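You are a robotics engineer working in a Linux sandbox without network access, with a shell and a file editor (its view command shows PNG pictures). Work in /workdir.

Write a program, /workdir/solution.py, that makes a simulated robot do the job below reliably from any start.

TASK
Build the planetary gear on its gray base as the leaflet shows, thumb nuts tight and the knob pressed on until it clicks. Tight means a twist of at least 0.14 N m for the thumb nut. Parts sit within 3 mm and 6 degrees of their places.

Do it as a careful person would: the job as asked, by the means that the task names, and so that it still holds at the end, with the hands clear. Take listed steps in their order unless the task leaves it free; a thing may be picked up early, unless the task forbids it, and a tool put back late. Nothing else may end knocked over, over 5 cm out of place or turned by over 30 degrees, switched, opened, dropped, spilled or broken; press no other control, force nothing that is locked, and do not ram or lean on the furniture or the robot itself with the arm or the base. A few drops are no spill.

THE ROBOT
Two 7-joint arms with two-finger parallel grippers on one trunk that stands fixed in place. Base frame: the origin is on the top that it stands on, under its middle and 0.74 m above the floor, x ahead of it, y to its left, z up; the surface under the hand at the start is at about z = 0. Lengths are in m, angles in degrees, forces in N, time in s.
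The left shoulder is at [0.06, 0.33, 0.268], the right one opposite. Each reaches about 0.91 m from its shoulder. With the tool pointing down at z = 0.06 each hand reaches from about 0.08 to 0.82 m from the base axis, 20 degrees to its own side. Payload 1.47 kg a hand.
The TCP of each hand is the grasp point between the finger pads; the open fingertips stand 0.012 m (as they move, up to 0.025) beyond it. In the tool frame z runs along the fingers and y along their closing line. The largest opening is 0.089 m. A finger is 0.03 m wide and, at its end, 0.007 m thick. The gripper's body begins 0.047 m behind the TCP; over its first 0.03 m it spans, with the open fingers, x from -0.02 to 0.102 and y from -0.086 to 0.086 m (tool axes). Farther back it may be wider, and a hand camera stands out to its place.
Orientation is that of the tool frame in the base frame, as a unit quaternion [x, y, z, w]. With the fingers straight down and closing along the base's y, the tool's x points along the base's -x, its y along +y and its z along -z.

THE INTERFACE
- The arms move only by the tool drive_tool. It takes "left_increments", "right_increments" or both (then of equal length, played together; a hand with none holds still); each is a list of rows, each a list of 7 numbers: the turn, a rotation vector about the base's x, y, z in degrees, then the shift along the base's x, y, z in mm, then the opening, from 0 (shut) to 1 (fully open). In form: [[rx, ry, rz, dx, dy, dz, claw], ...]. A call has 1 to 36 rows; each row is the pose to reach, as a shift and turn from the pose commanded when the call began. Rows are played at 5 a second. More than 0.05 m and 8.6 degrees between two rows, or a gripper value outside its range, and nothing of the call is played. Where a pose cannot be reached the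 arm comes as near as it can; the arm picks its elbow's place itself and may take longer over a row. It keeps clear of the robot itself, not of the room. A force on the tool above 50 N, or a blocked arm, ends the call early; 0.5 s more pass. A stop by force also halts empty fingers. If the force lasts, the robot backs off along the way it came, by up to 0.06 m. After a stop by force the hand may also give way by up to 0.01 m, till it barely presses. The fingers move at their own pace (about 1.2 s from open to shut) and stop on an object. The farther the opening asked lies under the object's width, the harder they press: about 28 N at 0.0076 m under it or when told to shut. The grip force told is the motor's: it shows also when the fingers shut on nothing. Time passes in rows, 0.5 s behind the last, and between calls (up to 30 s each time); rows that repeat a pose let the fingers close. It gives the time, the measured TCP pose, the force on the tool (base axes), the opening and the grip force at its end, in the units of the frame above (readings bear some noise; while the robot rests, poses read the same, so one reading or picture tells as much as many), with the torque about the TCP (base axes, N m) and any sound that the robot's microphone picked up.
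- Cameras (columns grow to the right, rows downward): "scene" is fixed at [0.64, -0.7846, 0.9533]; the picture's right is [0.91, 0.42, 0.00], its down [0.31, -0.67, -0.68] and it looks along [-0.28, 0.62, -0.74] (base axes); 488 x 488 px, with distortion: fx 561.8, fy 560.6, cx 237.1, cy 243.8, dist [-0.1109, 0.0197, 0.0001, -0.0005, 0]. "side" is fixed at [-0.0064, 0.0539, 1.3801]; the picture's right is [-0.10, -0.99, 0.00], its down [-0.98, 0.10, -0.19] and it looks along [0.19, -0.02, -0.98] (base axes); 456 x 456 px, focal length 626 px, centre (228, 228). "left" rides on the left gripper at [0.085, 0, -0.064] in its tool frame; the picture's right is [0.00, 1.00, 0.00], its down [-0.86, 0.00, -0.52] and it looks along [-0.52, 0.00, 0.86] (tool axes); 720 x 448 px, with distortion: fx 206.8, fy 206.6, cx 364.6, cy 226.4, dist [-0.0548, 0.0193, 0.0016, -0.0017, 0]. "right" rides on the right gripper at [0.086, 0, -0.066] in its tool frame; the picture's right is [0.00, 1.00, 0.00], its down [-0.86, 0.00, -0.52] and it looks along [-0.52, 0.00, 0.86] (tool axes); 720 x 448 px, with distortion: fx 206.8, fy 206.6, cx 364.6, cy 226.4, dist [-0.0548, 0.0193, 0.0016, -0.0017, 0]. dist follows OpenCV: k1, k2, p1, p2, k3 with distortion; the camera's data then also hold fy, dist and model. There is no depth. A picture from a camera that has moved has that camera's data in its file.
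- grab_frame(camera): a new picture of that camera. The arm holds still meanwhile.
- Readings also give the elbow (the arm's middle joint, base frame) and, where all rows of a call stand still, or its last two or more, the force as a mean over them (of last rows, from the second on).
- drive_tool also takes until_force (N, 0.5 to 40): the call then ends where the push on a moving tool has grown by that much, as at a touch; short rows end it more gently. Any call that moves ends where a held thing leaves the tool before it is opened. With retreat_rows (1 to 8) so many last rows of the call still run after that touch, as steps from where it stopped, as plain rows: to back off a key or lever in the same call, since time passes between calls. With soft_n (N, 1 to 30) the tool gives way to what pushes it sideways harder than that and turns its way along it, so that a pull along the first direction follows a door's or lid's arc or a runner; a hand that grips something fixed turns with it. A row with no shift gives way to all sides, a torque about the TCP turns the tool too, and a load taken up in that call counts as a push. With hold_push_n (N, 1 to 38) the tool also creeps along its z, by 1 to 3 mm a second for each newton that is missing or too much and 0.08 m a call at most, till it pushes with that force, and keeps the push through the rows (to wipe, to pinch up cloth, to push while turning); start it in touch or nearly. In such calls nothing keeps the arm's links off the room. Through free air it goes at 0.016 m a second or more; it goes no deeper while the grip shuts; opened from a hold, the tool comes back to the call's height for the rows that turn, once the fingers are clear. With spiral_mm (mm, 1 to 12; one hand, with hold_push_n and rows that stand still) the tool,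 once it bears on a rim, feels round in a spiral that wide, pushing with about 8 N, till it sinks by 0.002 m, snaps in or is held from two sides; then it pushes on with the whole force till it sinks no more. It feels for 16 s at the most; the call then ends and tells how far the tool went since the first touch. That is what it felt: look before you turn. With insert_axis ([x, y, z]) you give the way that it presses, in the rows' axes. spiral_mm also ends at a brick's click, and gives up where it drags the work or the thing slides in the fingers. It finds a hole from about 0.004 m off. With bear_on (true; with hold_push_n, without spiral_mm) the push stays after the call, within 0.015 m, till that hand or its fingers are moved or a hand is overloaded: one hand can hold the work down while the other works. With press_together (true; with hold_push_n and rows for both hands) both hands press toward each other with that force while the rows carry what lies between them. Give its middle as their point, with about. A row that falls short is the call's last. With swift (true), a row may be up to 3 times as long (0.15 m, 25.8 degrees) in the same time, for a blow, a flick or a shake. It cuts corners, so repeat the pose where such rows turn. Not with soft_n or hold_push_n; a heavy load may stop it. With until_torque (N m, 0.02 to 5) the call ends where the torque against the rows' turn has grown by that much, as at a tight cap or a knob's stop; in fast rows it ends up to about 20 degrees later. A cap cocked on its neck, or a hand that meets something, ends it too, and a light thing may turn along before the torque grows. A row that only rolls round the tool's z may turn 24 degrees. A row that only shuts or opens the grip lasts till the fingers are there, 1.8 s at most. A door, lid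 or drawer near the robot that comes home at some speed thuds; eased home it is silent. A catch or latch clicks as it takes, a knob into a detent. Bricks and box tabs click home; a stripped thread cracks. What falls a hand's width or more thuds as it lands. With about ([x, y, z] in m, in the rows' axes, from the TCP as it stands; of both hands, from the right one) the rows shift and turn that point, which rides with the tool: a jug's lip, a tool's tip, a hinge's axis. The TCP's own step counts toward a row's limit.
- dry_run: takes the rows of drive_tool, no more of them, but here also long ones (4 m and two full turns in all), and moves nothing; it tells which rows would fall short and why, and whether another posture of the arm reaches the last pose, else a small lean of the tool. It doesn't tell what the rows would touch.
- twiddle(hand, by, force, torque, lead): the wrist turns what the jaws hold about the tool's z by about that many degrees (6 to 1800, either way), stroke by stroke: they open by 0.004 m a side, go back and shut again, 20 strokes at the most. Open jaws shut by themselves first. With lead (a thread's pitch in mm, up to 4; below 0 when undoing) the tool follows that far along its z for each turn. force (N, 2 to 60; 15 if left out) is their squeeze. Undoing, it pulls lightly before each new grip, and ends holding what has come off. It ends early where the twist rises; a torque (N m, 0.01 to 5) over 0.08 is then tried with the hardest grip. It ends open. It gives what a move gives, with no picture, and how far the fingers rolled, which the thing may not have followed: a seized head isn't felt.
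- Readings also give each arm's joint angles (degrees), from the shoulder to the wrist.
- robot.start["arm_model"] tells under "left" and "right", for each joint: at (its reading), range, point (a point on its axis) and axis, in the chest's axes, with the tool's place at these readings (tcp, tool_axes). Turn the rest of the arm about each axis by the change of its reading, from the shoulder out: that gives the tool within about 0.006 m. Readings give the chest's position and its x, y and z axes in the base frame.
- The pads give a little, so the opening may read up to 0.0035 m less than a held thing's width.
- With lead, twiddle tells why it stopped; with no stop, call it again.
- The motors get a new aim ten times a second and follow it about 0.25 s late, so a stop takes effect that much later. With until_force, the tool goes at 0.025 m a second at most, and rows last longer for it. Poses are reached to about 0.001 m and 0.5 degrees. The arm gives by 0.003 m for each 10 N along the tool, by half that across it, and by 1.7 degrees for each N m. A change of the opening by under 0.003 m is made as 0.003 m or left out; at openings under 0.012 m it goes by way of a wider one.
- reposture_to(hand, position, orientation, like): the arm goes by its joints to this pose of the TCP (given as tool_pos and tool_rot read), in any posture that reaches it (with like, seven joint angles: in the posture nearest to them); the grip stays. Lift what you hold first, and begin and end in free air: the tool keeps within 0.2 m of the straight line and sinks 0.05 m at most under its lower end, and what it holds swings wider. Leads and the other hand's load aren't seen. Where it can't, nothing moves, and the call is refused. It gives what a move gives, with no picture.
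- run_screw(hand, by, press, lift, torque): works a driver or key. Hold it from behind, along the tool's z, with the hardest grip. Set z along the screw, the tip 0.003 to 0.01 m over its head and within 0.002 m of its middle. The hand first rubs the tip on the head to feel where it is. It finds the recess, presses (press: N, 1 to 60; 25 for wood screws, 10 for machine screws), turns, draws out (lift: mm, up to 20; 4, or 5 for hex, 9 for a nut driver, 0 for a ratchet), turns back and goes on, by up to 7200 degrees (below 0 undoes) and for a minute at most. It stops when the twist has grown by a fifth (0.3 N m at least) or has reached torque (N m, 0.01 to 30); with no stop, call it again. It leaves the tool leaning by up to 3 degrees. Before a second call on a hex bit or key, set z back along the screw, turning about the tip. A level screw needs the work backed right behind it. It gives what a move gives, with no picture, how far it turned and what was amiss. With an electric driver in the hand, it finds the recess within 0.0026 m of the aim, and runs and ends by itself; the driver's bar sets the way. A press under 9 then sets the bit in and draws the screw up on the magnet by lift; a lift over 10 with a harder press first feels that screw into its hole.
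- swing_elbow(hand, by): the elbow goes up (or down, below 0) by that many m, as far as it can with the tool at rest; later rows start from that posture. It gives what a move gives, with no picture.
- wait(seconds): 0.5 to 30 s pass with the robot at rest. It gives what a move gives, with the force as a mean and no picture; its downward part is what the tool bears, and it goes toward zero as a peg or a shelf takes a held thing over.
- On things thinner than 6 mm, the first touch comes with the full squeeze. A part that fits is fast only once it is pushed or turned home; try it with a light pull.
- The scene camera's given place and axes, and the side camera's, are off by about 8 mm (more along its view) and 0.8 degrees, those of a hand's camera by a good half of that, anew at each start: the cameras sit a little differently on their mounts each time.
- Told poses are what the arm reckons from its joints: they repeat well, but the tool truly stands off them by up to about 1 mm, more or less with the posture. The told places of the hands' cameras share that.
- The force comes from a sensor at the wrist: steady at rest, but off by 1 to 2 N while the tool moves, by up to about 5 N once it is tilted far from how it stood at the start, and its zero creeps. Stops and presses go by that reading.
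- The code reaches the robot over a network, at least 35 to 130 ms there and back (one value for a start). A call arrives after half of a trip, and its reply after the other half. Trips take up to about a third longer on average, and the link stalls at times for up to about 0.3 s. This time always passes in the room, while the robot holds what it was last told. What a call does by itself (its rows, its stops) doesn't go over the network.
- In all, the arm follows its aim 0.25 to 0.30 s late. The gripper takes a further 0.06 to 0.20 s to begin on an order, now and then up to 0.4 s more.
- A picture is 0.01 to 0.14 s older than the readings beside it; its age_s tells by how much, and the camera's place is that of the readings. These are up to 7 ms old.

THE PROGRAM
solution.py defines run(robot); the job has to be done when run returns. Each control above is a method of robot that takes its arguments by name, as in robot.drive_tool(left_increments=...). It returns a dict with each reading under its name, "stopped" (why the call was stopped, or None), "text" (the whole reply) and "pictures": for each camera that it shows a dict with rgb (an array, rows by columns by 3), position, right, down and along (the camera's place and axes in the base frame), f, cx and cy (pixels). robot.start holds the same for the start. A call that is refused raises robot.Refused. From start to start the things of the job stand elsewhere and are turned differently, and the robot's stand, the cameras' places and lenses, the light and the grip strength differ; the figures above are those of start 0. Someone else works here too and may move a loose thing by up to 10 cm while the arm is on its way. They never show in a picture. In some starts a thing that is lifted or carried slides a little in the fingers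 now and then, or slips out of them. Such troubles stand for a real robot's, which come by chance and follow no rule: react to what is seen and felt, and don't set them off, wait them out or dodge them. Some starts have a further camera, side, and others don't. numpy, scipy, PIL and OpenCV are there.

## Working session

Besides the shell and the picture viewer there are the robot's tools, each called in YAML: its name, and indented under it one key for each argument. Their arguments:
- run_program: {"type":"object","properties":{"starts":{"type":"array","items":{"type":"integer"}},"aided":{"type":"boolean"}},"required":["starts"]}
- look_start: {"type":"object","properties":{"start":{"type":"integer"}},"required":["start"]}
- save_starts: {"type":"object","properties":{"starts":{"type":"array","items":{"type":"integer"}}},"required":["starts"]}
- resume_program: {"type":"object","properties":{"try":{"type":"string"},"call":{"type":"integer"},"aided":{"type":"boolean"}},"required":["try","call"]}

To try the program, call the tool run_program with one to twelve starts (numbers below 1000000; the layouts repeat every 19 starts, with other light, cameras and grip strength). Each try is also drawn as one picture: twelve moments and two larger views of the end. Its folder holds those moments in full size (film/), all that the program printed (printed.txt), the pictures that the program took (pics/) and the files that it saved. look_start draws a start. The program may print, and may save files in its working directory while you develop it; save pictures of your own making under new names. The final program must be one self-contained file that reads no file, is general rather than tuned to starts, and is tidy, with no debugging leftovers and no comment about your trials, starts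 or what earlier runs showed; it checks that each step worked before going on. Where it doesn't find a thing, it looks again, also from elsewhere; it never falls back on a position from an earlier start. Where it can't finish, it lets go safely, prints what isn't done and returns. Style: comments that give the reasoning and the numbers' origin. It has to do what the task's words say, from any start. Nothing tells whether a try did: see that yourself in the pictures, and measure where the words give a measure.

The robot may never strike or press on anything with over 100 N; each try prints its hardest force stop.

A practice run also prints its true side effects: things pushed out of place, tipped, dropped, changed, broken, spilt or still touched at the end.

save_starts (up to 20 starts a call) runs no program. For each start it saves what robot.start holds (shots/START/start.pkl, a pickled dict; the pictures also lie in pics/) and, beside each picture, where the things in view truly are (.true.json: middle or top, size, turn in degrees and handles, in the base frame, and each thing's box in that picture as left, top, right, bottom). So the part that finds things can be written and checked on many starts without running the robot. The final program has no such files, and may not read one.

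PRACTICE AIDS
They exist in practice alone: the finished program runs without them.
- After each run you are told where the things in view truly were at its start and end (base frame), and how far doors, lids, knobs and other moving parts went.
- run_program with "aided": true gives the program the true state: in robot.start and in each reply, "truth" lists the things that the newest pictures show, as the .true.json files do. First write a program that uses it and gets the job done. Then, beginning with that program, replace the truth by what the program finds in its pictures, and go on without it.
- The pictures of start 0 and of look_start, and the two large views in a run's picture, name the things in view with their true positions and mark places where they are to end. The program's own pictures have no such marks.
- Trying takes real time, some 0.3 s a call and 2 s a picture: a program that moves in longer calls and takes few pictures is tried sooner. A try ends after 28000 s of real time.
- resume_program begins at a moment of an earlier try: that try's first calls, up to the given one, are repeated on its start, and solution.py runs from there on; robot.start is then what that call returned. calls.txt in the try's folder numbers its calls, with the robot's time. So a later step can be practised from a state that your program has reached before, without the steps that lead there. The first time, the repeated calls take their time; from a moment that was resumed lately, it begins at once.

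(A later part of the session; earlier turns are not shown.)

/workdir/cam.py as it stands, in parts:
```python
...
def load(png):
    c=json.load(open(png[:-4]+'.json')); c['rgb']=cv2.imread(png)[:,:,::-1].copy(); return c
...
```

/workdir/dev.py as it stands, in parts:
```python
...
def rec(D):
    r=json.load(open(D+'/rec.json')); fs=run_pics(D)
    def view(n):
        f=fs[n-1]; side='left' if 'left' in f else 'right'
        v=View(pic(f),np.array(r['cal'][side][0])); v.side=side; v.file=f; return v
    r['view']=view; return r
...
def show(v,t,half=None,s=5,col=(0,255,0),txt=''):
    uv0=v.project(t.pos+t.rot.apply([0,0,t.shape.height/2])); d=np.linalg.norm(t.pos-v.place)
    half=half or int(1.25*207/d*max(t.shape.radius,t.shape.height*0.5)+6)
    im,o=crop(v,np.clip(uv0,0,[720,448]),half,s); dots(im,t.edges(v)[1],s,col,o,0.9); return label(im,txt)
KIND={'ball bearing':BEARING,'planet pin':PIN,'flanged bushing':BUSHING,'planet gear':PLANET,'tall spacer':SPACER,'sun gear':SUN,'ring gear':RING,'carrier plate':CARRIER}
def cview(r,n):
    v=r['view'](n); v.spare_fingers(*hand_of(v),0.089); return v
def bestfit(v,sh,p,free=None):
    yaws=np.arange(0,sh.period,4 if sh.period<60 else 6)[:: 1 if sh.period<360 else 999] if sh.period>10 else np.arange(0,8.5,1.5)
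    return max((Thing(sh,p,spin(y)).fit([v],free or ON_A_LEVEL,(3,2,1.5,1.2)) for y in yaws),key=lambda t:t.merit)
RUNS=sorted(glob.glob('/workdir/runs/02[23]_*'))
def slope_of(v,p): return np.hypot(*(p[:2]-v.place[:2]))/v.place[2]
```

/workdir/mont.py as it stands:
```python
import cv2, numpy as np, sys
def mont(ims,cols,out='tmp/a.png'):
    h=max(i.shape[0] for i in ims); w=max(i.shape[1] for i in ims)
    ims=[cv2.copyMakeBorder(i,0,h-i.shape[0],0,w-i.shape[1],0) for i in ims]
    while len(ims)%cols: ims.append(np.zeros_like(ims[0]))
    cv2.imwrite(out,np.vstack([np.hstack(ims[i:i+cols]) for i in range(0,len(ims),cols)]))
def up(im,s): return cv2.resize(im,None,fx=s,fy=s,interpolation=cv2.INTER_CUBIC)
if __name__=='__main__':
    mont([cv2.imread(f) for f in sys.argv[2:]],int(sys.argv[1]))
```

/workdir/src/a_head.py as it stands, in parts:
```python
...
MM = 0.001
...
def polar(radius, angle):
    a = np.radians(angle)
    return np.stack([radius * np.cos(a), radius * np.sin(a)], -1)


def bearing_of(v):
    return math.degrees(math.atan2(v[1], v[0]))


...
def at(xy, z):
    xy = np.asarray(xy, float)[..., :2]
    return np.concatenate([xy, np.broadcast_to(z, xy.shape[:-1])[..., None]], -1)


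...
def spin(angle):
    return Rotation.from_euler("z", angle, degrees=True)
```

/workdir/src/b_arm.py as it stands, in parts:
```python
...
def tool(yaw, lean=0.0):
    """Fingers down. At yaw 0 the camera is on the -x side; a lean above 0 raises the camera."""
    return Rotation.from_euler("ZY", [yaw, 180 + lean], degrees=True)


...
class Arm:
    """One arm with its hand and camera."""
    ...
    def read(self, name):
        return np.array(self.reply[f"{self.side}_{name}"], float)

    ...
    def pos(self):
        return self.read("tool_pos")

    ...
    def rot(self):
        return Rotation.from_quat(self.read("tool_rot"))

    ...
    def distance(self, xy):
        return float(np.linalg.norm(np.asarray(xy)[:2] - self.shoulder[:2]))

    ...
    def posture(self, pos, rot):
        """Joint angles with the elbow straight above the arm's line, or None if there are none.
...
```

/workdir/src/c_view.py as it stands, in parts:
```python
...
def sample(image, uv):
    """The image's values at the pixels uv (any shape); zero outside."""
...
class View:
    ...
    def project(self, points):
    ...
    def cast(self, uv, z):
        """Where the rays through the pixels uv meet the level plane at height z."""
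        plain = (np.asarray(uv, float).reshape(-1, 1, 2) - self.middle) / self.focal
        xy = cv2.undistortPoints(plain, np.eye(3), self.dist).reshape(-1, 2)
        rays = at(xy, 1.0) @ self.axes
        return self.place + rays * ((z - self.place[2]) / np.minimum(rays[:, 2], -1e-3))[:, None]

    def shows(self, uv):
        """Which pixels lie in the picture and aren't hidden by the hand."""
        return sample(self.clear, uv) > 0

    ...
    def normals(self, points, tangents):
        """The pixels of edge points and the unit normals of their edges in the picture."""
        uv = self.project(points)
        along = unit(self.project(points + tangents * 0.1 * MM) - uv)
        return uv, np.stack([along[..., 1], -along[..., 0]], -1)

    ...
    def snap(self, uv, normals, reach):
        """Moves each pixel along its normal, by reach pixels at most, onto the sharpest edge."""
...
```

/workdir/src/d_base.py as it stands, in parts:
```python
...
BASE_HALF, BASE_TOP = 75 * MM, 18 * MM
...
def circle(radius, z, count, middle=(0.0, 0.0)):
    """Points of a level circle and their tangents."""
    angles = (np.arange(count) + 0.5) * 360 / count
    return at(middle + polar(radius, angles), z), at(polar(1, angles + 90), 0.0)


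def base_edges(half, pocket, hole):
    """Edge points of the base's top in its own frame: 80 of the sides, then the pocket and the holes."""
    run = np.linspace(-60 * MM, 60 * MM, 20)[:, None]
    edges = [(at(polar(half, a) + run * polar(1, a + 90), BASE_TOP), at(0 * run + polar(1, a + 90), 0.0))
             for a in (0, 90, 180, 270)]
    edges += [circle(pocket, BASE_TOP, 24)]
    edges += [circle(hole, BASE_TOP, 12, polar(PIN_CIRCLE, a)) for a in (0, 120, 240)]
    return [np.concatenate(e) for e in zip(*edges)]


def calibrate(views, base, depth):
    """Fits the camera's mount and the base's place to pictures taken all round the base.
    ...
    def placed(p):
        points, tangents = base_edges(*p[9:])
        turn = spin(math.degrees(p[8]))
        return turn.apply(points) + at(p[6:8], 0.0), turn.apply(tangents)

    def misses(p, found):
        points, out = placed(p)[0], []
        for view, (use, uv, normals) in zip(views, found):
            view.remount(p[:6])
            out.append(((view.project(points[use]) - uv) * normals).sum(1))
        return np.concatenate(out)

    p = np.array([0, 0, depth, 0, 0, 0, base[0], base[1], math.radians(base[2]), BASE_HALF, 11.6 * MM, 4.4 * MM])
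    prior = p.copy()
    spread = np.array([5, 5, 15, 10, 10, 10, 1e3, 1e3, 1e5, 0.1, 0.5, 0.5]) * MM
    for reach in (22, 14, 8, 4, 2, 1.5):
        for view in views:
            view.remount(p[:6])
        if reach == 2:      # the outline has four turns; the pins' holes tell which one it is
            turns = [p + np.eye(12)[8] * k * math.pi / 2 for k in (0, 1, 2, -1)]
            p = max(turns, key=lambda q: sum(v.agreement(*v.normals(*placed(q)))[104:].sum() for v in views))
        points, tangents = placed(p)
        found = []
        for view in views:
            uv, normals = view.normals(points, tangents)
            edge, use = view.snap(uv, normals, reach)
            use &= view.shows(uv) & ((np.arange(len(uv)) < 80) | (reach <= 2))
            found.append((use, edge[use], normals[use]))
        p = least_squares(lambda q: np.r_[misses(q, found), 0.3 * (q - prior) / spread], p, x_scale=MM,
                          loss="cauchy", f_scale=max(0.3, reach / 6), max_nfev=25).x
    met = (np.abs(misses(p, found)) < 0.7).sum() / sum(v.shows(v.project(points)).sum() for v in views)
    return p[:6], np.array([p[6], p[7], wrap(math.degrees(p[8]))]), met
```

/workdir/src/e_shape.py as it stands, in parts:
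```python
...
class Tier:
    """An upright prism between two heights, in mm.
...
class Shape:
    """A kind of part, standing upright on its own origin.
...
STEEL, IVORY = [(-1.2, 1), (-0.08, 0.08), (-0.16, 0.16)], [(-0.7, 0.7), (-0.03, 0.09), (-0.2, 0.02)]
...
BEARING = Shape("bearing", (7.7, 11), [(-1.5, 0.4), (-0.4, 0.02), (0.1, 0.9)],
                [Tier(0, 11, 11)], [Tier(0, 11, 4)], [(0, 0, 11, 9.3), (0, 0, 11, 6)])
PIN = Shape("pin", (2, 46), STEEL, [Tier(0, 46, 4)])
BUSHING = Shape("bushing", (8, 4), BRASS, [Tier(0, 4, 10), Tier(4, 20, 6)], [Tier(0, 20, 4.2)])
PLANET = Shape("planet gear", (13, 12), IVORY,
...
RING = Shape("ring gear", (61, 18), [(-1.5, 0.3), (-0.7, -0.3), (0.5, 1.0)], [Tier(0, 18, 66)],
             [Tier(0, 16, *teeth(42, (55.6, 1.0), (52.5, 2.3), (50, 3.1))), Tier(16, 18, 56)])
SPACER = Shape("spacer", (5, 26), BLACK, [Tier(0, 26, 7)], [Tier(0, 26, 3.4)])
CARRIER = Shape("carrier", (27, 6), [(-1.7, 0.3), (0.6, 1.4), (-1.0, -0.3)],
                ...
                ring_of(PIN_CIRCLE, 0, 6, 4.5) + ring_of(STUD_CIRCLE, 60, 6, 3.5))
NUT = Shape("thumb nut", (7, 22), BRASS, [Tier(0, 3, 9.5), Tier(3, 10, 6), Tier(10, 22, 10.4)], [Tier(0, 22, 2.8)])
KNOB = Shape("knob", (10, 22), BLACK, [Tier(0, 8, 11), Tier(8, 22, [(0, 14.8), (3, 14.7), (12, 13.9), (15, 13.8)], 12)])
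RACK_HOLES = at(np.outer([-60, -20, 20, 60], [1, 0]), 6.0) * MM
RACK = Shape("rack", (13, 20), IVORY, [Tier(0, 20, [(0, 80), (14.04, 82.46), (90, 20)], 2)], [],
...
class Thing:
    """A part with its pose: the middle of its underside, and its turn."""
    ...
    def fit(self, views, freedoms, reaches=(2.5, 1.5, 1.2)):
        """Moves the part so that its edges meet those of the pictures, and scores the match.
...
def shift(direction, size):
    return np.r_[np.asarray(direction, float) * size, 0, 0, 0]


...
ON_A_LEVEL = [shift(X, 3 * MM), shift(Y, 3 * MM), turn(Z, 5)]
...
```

```bash
cd /workdir; cat > tmp/t8.py <<'EOF'
import os,sys; os.chdir('/workdir'); sys.path.insert(0,'.')
from dev import *
C=pickle.load(open('tmp/cands.pkl','rb'))
for g in (1,1.6,2.2):
    out={}
    for D in RUNS:
        r=rec(D)
        for n,name,p in r['close']:
            if name not in ('tall spacer','ball bearing','ring gear'): continue
            v=cview(r,n); sh=KIND[name]; v.rgb=(255*(v.rgb/255)**g).astype(np.float32); t=bestfit(v,sh,at(p,0))
            for rad,z in {'tall spacer':[(7,26)],'ball bearing':[(9.3,11),(6,11)],'ring gear':[(66,18)]}[name]:
                P,T=circle(rad*MM,z*MM,60,t.pos[:2]); uv,nn=v.normals(P,T); e,met=v.snap(uv,nn,1.2); met&=v.shows(uv)
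                out.setdefault((name,rad),[]).append(np.median(np.hypot(*(v.cast(e[met],z*MM)-t.pos)[:,:2].T))*1000)
    print(g,{k:(round(np.median(x),2),round(np.std(x),2)) for k,x in out.items()})
ims=[]
for D in RUNS[:12:2]:
    c=max((c for c in C if c[0]==D and c[2]=='rack' and c[8]>0.8),key=lambda c:c[5]); v=cview(rec(D),c[1])
    q=[77.5,18.75,19.5,40,4.6]; sh=Shape('rack',(13,20),IVORY,[Tier(0,q[2],[(0,q[0]),(np.degrees(np.arctan2(q[1],q[0])),np.hypot(q[0],q[1])),(90,q[1])],2)],[],[(x*q[3],0,q[2],q[4]) for x in (-1.5,-.5,.5,1.5)])
    t=Thing(sh,c[3],spin(c[4])).fit([v],ON_A_LEVEL,(8,6,4,2,1.5)); ims.append(cv2.resize(show(v,t,s=3,txt='%.2f'%t.merit),(500,500),interpolation=cv2.INTER_AREA)[130:370])
mont(ims,3)
EOF
python3 tmp/t8.py
```

```text
1 {('tall spacer', 7): (np.float64(6.95), np.float64(0.07)), ('ball bearing', 9.3): (np.float64(8.95), np.float64(0.12)), ('ball bearing', 6): (np.float64(6.3), np.float64(0.14)), ('ring gear', 66): (np.float64(66.06), np.float64(0.07))}
1.6 {('tall spacer', 7): (np.float64(7.01), np.float64(0.06)), ('ball bearing', 9.3): (np.float64(9.01), np.float64(0.14)), ('ball bearing', 6): (np.float64(6.2), np.float64(0.15)), ('ring gear', 66): (np.float64(66.04), np.float64(0.08))}
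2.2 {('tall spacer', 7): (np.float64(7.08), np.float64(0.04)), ('ball bearing', 9.3): (np.float64(9.06), np.float64(0.16)), ('ball bearing', 6): (np.float64(6.18), np.float64(0.16)), ('ring gear', 66): (np.float64(66.02), np.float64(0.09))}
```

View /workdir/tmp/a.png

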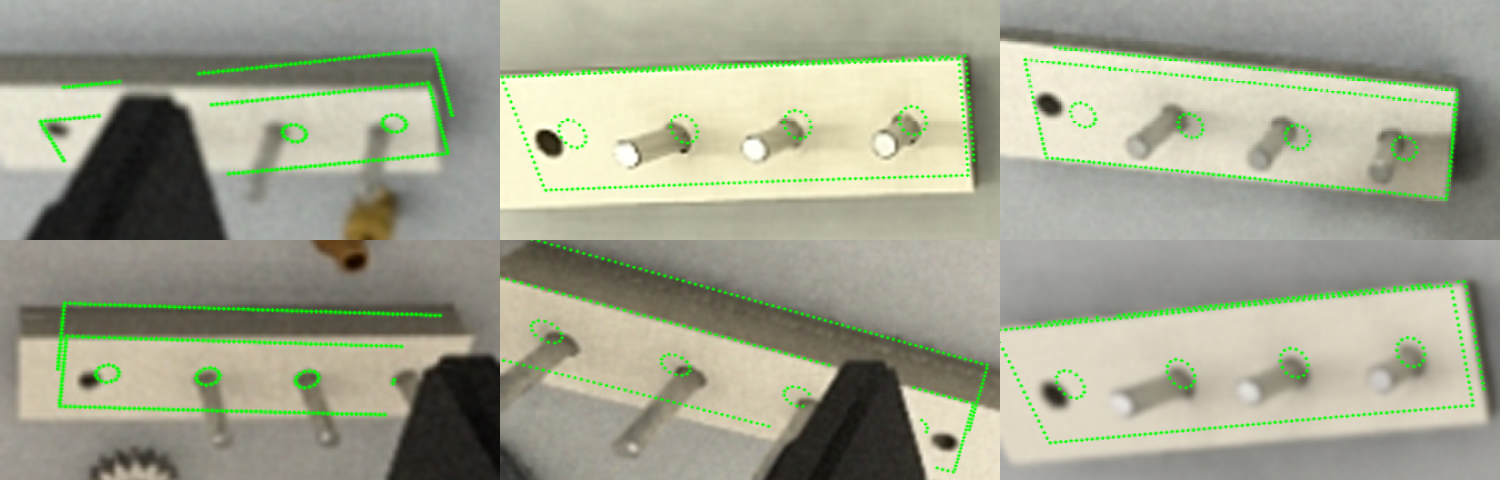

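```bash
cd /workdir; cat > tmp/t8.py <<'EOF'
import os,sys; os.chdir('/workdir'); sys.path.insert(0,'.')
from dev import *
ims=[]
for D in (RUNS[6],RUNS[1],RUNS[8],RUNS[11]):
    r=rec(D); P=np.array(sorted([x['centre'] for x in r['truth'] if x['name']=='planet pin'],key=lambda c:c[1])); yaw=bearing_of(P[2]-P[0]); print(D,P.tolist(),yaw)
    vs=[cview(r,k) for k in r['survey']+[x[0] for x in r['close']]]
    vs=sorted([v for v in vs if v.shows(v.project(P[1]-[0,0.04,0]))],key=lambda v:slope_of(v,P[1]-[0,0.02,0]))[:2]
    for v in vs:
        g=np.mgrid[-35:35:0.25,-110:110:0.25].transpose(1,2,0)[...,::-1]*MM
        o=sample(v.rgb,v.project(at(P[1,:2]+g@spin(yaw).as_matrix()[:2,:2].T,0.020)))[...,::-1].astype(np.uint8).copy()
        for x in range(-110,110,10): cv2.line(o,((x+110)*4,0),((x+110)*4,14 if x%50 else 30),(0,255,0))
        for y in range(-30,35,10): cv2.line(o,(0,(y+35)*4),(14,(y+35)*4),(0,255,0))
        ims.append(o)
mont(ims,2)
EOF
python3 tmp/t8.py
```

```text
/workdir/runs/023_start24 [[0.379, 0.031, 0.029], [0.379, 0.071, 0.029], [0.379, 0.111, 0.029]] 90.0
/workdir/runs/022_start4 [[0.378, -0.082, 0.029], [0.391, -0.045, 0.029], [0.405, -0.007, 0.029]] 70.20112364547506
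/workdir/runs/023_start26 [[0.424, -0.041, 0.029], [0.438, -0.004, 0.029], [0.452, 0.034, 0.029]] 69.52772048025807
/workdir/runs/023_start37 [[0.361, -0.064, 0.029], [0.37, -0.025, 0.029], [0.378, 0.014, 0.029]] 77.70473357700185
```

View /workdir/tmp/a.png

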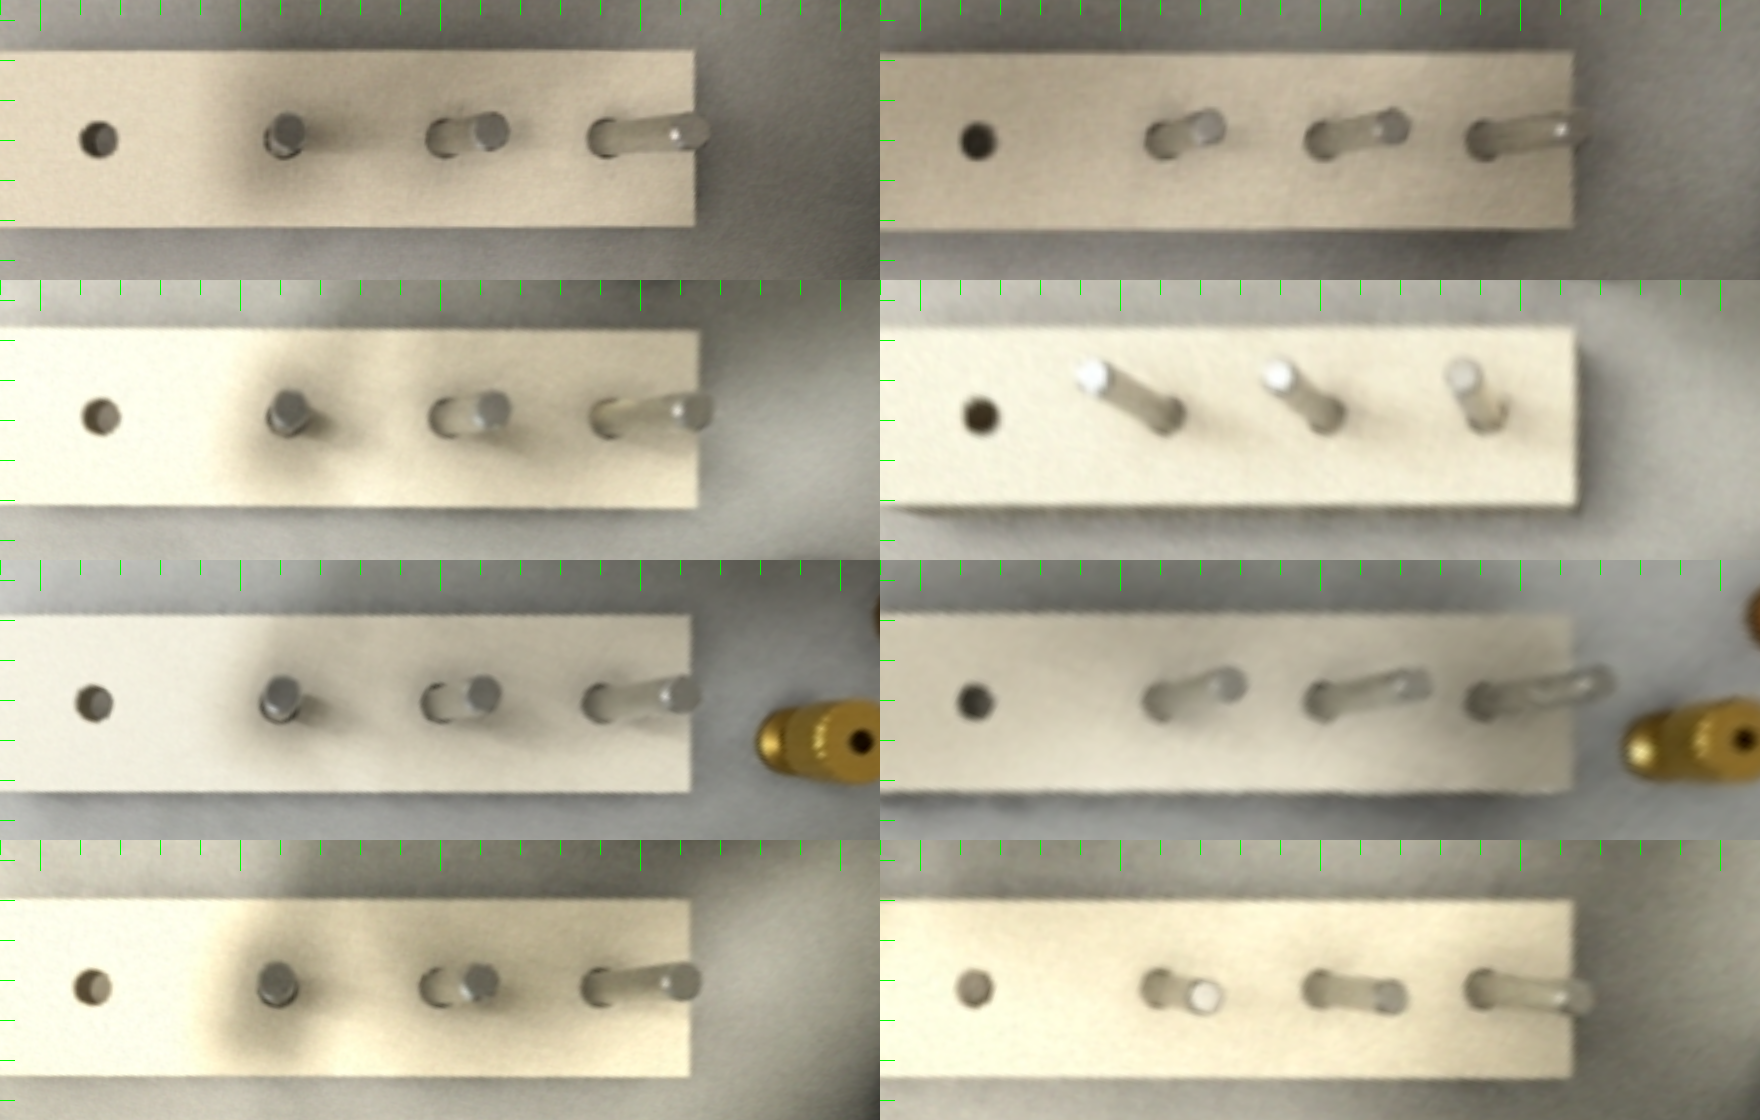

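```bash
cd /workdir; cat > tmp/t8.py <<'EOF'
import os,sys; os.chdir('/workdir'); sys.path.insert(0,'.')
from dev import *
I=[]
for D in RUNS:
    r=rec(D); P=np.array(sorted([x['centre'] for x in r['truth'] if x['name']=='planet pin'],key=lambda c:c[1])); yaw=bearing_of(P[2]-P[0])
    vs=[cview(r,k) for k in list(range(9,17))+r['survey']+[x[0] for x in r['close']]]
    vs=sorted([v for v in vs if v.side=='left' and v.shows(v.project(P[1]-[0,0.04,0]))],key=lambda v:slope_of(v,P[1]-[0,0.02,0]))[:5]
    I.append((vs,P[1],yaw))
def make(q): return Shape('rack',(13,20),IVORY,[Tier(0,q[2],[(0,q[0]),(np.degrees(np.arctan2(q[1],q[0])),np.hypot(q[0],q[1])),(90,q[1])],2)])
for q in ([88,22,20],[90,22,20],[92,22,20],[94,22,20],[96,22,20],[92,22,19],[92,22,21],[92,22,22]):
    sh=make(q); T=[(Thing(sh,at(p[:2]-polar((q[0]-62)*MM,y),0),spin(y)).fit(vs,ON_A_LEVEL,(3,2,1.5)),p) for vs,p,y in I]
    print(q,np.round(np.mean([t.merit for t,p in T]),3),np.round(np.mean([t.rot.inv().apply(p-t.pos) for t,p in T],0)*1000,1))
EOF
cat > tmp/t9.py <<'EOF'
import os,sys; os.chdir('/workdir'); sys.path.insert(0,'.')
from dev import *
src=open('src/d_base.py').read().replace("1e5, 0.1, 0.5, 0.5]","1e5, 5, 0.5, 0.5]").replace("    return p[:6], np","    print(np.round(p[9:]*1000,2),np.round(p[:6]*1000,1),end=' ')\n    return p[:6], np")
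exec(src)
for D in RUNS:
    r=rec(D); m,b,n0,n1=r['cal']['left']; vs=[r['view'](n) for n in range(n0+1,n1+1)]
    calibrate(vs,b,m[2]); print(np.round(np.array(m)*1000,1))
EOF
export OMP_NUM_THREADS=1; (python3 tmp/t8.py > tmp/o1 & python3 tmp/t9.py > tmp/o2; wait); cat tmp/o1 tmp/o2
```

```text
[88, 22, 20] 0.803 [25.7  0.  29. ]
[90, 22, 20] 0.755 [27.4  0.  29. ]
[92, 22, 20] 0.729 [29.5  0.  29. ]
[94, 22, 20] 0.715 [31.5  0.  29. ]
[96, 22, 20] 0.703 [33.5  0.  29. ]
[92, 22, 19] 0.708 [29.5  0.2 29. ]
[92, 22, 21] 0.738 [29.5 -0.1 29. ]
[92, 22, 22] 0.728 [29.7 -0.3 29. ]
[75.58 11.82  4.54] [-0.6  0.5 -1.6  6.8 -6.7 -0.8] [-0.6  0.5 -1.6  6.8 -6.7 -0.9]
[75.54 11.81  4.57] [-0.6 -0.8  3.7  1.5 -7.7 -5.3] [-0.6 -0.8  3.7  1.5 -7.7 -5.3]
[75.33 11.72  4.57] [ 0.7  2.2 -3.2 -6.5 -3.1  1.3] [ 0.7  2.1 -3.2 -6.5 -3.1  1.2]
[75.36 11.72  4.49] [ 3.7  1.2 -2.4  1.3 -0.2  1.6] [ 3.7  1.2 -2.3  1.4 -0.3  1.7]
[75.5  11.78  4.58] [1.2 5.  2.3 6.  7.1 9.5] [1.2 5.  2.3 6.  7.1 9.5]
[75.44 11.82  4.58] [ -0.5  -0.2 -10.    0.2  -1.2   8.7] [ -0.5  -0.2 -10.    0.3  -1.2   8.7]
[75.33 11.65  4.52] [-3.   1.7  4.1  6.6  2.1  4.4] [-3.   1.7  4.1  6.7  2.1  4.4]
[75.41 11.76  4.51] [-1.3  1.2 -5.   8.2 -2.1  8.8] [-1.3  1.2 -5.   8.2 -2.   8.8]
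[75.48 11.72  4.54] [ 0.4  2.5 -2.2  4.3  6.6 -1.4] [ 0.4  2.5 -2.2  4.3  6.6 -1.4]
[75.49 11.83  4.61] [ 3.2 -0.4 -8.7  2.7  3.2  4.6] [ 3.2 -0.4 -8.7  2.7  3.2  4.6]
[75.45 11.92  4.56] [-3.   2.1 -1.1 -0.9  5.3  6.8] [-3.   2.1 -1.1 -0.9  5.3  6.8]
[75.4  11.79  4.6 ] [ 2.1  2.   6.6  8.8 -4.4  5.3] [ 2.1  1.9  6.6  8.9 -4.4  5.5]
```

```bash
cd /workdir; python3 - <<'EOF'
p='src/d_base.py'; s=open(p).read()
s=s.replace('''def base_edges(half, pocket, hole):''','''def base_edges():''')
s=s.replace("at(polar(half, a) + run","at(polar(BASE_HALF, a) + run").replace("circle(pocket, BASE_TOP, 24)","circle(11.7 * MM, BASE_TOP, 24)").replace("circle(hole, BASE_TOP","circle(4.5 * MM, BASE_TOP")
s=s.replace("base_edges(*p[9:])","base_edges()").replace("math.radians(base[2]), BASE_HALF, 11.6 * MM, 4.4 * MM])","math.radians(base[2])])").replace("1e3, 1e3, 1e5, 0.1, 0.5, 0.5]","1e3, 1e3, 1e5]").replace("np.eye(12)[8]","np.eye(9)[8]")
open(p,'w').write(s)
EOF
cat > tmp/t9.py <<'EOF'
import os,sys; os.chdir('/workdir'); sys.path.insert(0,'.')
from dev import *
for D in RUNS:
    r=rec(D); J=json.load(open(D+'/rec.json'))
    for side in ('left','right'):
        m,b,n0,n1=r['cal'][side]
        if b is None: continue
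        vs=[r['view'](n) for n in range(n0+1,n1+1)]
        m2,b2,met=calibrate(vs,b,m[2]); J['cal'][side][0]=list(m2); J['cal'][side][1]=list(b2)
        if side=='left': print(np.round((m2-m)*1000,1),round(met,2))
    json.dump(J,open(D+'/rec.json','w'))
EOF
cat > tmp/t10.py <<'EOF'
import os,sys; os.chdir('/workdir'); sys.path.insert(0,'.')
from dev import *
for D in RUNS:
    r=rec(D); E=[]
    vs=[cview(r,k) for k in list(range(9,17))+r['survey']+[x[0] for x in r['close']]]
    for x in r['truth']:
        if x['name'] in ('flanged bushing','ball bearing'):
            p=at(x['centre'],0); use=[v for v in vs if v.side=='left' and v.shows(v.project(p)) and slope_of(v,p)<1.0]
            if len(use)>3:
                t=Thing(KIND[x['name']],p,spin(0)).fit(use,ON_A_LEVEL+[shift(Z,3*MM)],(3,2,1.5)); E.append((t.pos-p)*1000)
    print(D[-7:],np.round(E,1).tolist())
EOF
sed -i 's/for q in (\[88.*$/for q in ([85,22,20.6],[86,22,20.6],[87,22,20.6],[88,22,20.6],[87,22,20],[87,22,21.2]):/' tmp/t8.py
export OMP_NUM_THREADS=1; python3 tmp/t9.py; (python3 tmp/t8.py > tmp/o1 & python3 tmp/t10.py > tmp/o2; wait); cat tmp/o1 tmp/o2
```

```text
[-0.1 -0.8  0.9  1.7 -0.9  0.1] 0.79
[-0.  -0.7  0.8  1.6 -0.8  0.9] 0.8
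[-0.1 -0.4  0.5  0.8 -0.4 -0.6] 0.89
[ 0.1 -0.5  0.5  1.3  0.2  1.1] 0.81
[ 0.  -0.8  0.8  2.   0.4 -0.6] 0.84
[ 0.  -0.6  0.8  1.  -0.5  1.1] 0.85
[-0.  -0.5  0.5  1.2  0.4 -0.9] 0.87
[ 0.1 -0.6  0.7  1.4  0.3 -0. ] 0.86
[ 0.  -0.6  0.8  1.1  0.1  0.5] 0.86
[ 0.1 -0.6  0.9  1.1  0.1  1.3] 0.87
[-0.1 -0.6  0.8  1.  -0.4 -0.6] 0.74
[ 0.1 -0.6  0.6  1.3  0.   1.8] 0.82
[85, 22, 20.6] 0.749 [22.6 -0.1 29. ]
[86, 22, 20.6] 0.757 [23.8 -0.1 29. ]
[87, 22, 20.6] 0.804 [25.2 -0.1 29. ]
[88, 22, 20.6] 0.821 [25.4 -0.1 29. ]
[87, 22, 20] 0.788 [25.2 -0.  29. ]
[87, 22, 21.2] 0.805 [25.2 -0.2 29. ]
_start2 [[0.6, 1.1, 0.2], [0.6, 0.8, -0.2], [0.5, 0.3, -0.1], [1.0, 0.4, 0.3]]
_start4 [[0.9, 0.2, -0.1]]
_start6 [[-1.2, 0.2, 0.2], [-1.9, -0.2, 0.4]]
_start9 [[-1.4, 0.8, 0.1], [-1.3, 1.5, 1.1], [-1.3, 1.9, -0.3]]
start20 []
start22 [[0.3, -0.3, -0.2], [1.0, 0.7, -0.6], [1.0, -0.8, 0.1], [0.8, -0.3, 0.1]]
start24 [[-0.1, 0.5, 0.6], [0.2, 0.4, 0.6], [0.1, 0.9, 0.4]]
start25 [[1.0, -0.4, -0.3], [0.8, -0.3, -0.4]]
start26 [[-1.0, 0.4, -0.2], [-0.8, -0.4, 0.3], [-0.9, 0.4, 0.1]]
start27 []
start30 []
start37 [[-1.3, 0.5, -0.0], [-1.8, 0.1, 0.4], [-1.1, 0.1, -0.2]]
```

```bash
cd /workdir; python3 - <<'EOF'
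p='src/e_shape.py'; s=open(p).read()
a=s.index("RACK_HOLES ="); b=s.index("KINDS =")
s=s[:a]+'''RACK = Shape("rack", (13, 20.5), [(-0.6, 0.7), (0.01, 0.08), (-0.2, -0.045)],
             [Tier(0, 20.5, [(0, 87.7), (14.08, 90.42), (90, 22)], 2)])
RACK_PINS = np.array([[x, 0, 6] for x in (-14.5, 25.5, 65.5)]) * MM
BASE = Shape("base", (0, 18), STEEL, [Tier(0, 18, [(0, 75), (40, 97.9), (45, 97.5)], 4)])
'''+s[b:]
s=s.replace("(0, 0, 11, 9.3), (0, 0, 11, 6)","(0, 0, 11, 9), (0, 0, 11, 6.2)")
s=s.replace("[Tier(0, 8, 11), Tier(8, 22, [(0, 14.8), (3, 14.7), (12, 13.9), (15, 13.8)], 12)]","[Tier(0, 6, 10.7), Tier(6, 22, [(0, 14.8), (3, 14.7), (12, 14.1), (15, 14)], 12)]")
s=s.replace("Tier(3, 10, 6), Tier(10, 22, 10.4)","Tier(3, 11, 5.2), Tier(11, 22, 10.4)")
s=s.replace("(55.6, 1.0), (52.5, 2.3), (50, 3.1)","(54.8, 0.8), (52.5, 1.9), (50.4, 3.0)")
s=s.replace("[Tier(0, 26, 7)], [Tier(0, 26, 3.4)]","[Tier(0, 26, 6.9)], [Tier(0, 26, 3.1)]").replace("[Tier(0, 20, 4.2)]","[Tier(0, 20, 4)]")
open(p,'w').write(s)
EOF
cat > tmp/t10.py <<'EOF'
import os,sys; os.chdir('/workdir'); sys.path.insert(0,'.')
from dev import *
for D in RUNS[:8]:
    r=rec(D); E=[]; b=r['cal']['left'][1]
    for k in range(9,17):
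        v=cview(r,k); t=Thing(BASE,[b[0],b[1],0],spin(b[2])).fit([v],ON_A_LEVEL)
        E.append([*(t.pos[:2]-b[:2])*1000,t.yaw-b[2],t.merit])
    E=np.array(E); print(D[-7:],'rms',np.round(np.sqrt((E**2).mean(0)),2),'max',np.round(abs(E).max(0),2))
mont([show(v,t,s=2)],1)
st=pickle.load(open('shots/0/start.pkl','rb'))
class R: start=st
arm=Arm(R,'left'); m=st['arm_model']['left']
def fk(q):
    p=np.array(m['tcp']); 
    for i in range(6,-1,-1):
        o=np.array(m['point'][i]); p=o+Rotation.from_rotvec(np.array(m['axis'][i])*np.radians(q[i]-m['at'][i])).apply(p-o)
    return p+st['chest position']
rng=np.random.default_rng(0); out=[]
while len(out)<300:
    P=[np.array([rng.uniform(.1,.6),rng.uniform(-.2,.5),.16]) for _ in 'ab']; Q=[arm.posture(p,tool(rng.uniform(0,360))) for p in P]
    if Q[0] is None or Q[1] is None: continue
    z=[fk(Q[0]+(Q[1]-Q[0])*s)[2] for s in np.linspace(0,1,11)]; out.append((min(z)-z[0],max(z)-z[0],arm.distance(P[0]),arm.distance(P[1])))
out=np.array(out); print(np.round(np.percentile(out[:,:2],[0,10,50,90,100],axis=0).T*1000,1), out[out[:,0].argmin()])
EOF
python3 tmp/t10.py
```

```text
_start2 rms [0.18 0.29 0.17 0.76] max [0.43 0.58 0.45 0.81]
_start4 rms [0.15 0.17 0.08 0.76] max [0.31 0.31 0.13 0.81]
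_start6 rms [0.18 0.28 0.06 0.78] max [0.37 0.59 0.11 0.84]
_start9 rms [0.94 0.45 0.08 0.79] max [2.07 0.91 0.13 0.89]
start20 rms [0.12 0.2  0.09 0.76] max [0.25 0.4  0.17 0.8 ]
start22 rms [0.16 0.36 0.18 0.79] max [0.28 0.91 0.49 0.84]
start24 rms [0.15 0.19 0.09 0.76] max [0.32 0.48 0.24 0.81]
start25 rms [0.79 0.36 0.07 0.77] max [2.2  0.86 0.13 0.82]
[[ -0.   -0.    0.    0.    0. ]
 [  0.    0.2   9.4  56.3 133.7]] [-4.83832039e-05  2.35026900e-02  4.52406577e-01  6.98909419e-01]
```

```bash
cd /workdir; sed -n '/^def run/,$p' runs/021_start0/solution.py | cut -c1-220 | head -70; grep -v pic runs/021_start0/log.txt | cut -c1-260 | head -24
```

```text
def run(robot):
    R=Arm(robot,'right'); R.claw=0; R.ztip=0.014; L=Arm(robot,'left'); L.claw=0.36
    o=BR-B0
    L.move([0.45,0.42,0.3])
    for p,a in (((0.513,0.203),180),):
        xy=BR+pol(0.038,a)
        R.goto([*xy,0.17],0); R.move([*xy,R.z(0.070)]); R.move([*xy,R.z(0.061)],tag='over')
        R.down(0.048,f=3)
        for k in range(4):
            R.last=robot.twiddle(hand='right',by=1800,lead=1,torque=0.3,force=15); R.sync(); R.rep('twiddle'); log(R.last['right_tool_rot'],R.last['stopped'])
            if R.last['stopped']: break
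        R.claw=R.last['right_finger_gap']/0.089
        R.move(claw=0,hold=2,tag='grip'); R0=R.R
        for a in (3,6,9,12):
            R.move(R=Rz(-a)*R0,tag='turn%d'%a); t=find(truth(robot,'right'),'thumb nut'); log('    ',round(R.yaw(),1),[q['yaw'] for q in t])
        R.release(0.022)
    R.pick(np.array([0.371,-0.283])+o,0.013,0.030,0); R.snap()
    R.goto([*BR,0.17],0); R.move([*BR,R.z(0.080)],tag='over'); R.snap()
    R.down(0.055,f=4); R.snap(); tl(truth(robot,'right'),'hand knob','thumb nut')
    for f in (8,12,16,22,30):
        R.down(0.055,f=f,step=0.001); tl(truth(robot,'right'),'hand knob','sun gear')
l . 976.1 [449.7 420.3 299.8] e [-0.3  0.3 -0.2] F [0.4, 0.1, -0.1] [-0.01, 0.06, -0.01] g 0.0323  
r . 978.6 [277.2  80.5 170. ] e [-0.5  0.3  0. ] F [0.2, -0.1, -0.4] [-0.01, 0.02, 0.01] g 0.0209  
r . 979.9 [278.1  80.3 108.7] e [ 0.4  0.1 -0.3] F [0.1, -0.3, -0.9] [0.0, 0.0, 0.02] g 0.0209  
r over 980.9 [277.4  80.3 100.1] e [-0.3  0.1  0.1] F [0.2, 0.2, -0.6] [-0.06, 0.02, 0.01] g 0.0209  
r down 982.5 [277.5  80.1  95.2] e [-0.2 -0.1  8.2] F [0.4, 0.0, 0.0] [-0.09, 0.09, 0.01] g 0.0209  the force on the tool changed b 
   bottom at 56.2
r twiddle 1045.6 [277.5  80.6  91.5] e [0. 0. 0.] F [0.3, 0.1, -0.1] [-0.03, 0.03, 0.0] g 0.0315  [('fingers rolled', 1180.0), ('strokes', 7)]
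[-0.64, 0.768, -0.003, -0.007] None
r twiddle 1130.8 [277.4  80.1  89.3] e [0. 0. 0.] F [0.2, 0.0, -0.3] [-0.03, 0.03, 0.0] g 0.0315 the twist at the wrist rose to t [('fingers rolled', 994.0), ('strokes', 9)]
[0.695, 0.719, -0.004, 0.005] the twist at the wrist rose to the torque asked for
r grip 1132.6 [277.4  80.1  89.3] e [0. 0. 0.] F [0.0, 0.1, -0.4] [-0.1, -0.13, 0.05] g 0.0209  
r turn3 1133.7 [277.4  80.2  89.3] e [0.  0.1 0. ] F [0.2, 0.0, -0.4] [-0.06, 0.0, 0.24] g 0.0209  
     -91.1 [152.0, 7.0, 28.0]
r turn6 1134.9 [277.4  80.   89.3] e [ 0.  -0.1  0. ] F [-0.2, -0.6, 0.2] [-0.05, 0.11, 0.23] g 0.0209  
     -94.1 [152.0, 7.0, 28.0]
r turn9 1136.0 [277.5  80.2  89.3] e [0.1 0.1 0. ] F [1.3, -2.0, 0.1] [-0.08, -0.11, 0.18] g 0.0209  
     -97.1 [152.0, 7.0, 28.0]
r turn12 1137.2 [277.5  80.3  89.3] e [0.1 0.2 0. ] F [0.9, -0.2, -0.2] [-0.07, -0.02, 0.12] g 0.0209  
     -100.1 [151.0, 7.0, 28.0]
r open 1138.8 [277.4  80.3  89.2] e [ 0.   0.2 -0.1] F [0.0, -0.1, -0.3] [-0.03, 0.0, 0.0] g 0.0277  
r . 1140.3 [277.3  80.4 170.2] e [-0.1  0.3  0.2] F [0.1, 0.1, -0.6] [-0.05, 0.02, 0.0] g 0.0277  
r . 1141.5 [277.4  80.4 170.2] e [0.  0.3 0.2] F [0.1, 0.1, -0.6] [-0.05, 0.02, 0.0] g 0.0456  
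r . 1145.4 [ 372.4 -283.1  169.8] e [ 0.7 -0.3 -0.2] F [0.3, 0.2, -0.3] [-0.07, 0.03, 0.0] g 0.0456  
r . 1147.0 [ 371.9 -282.5   48.3] e [0.2 0.3 0.3] F [0.1, 0.4, -0.2] [-0.09, 0.01, -0.01] g 0.0456  
```

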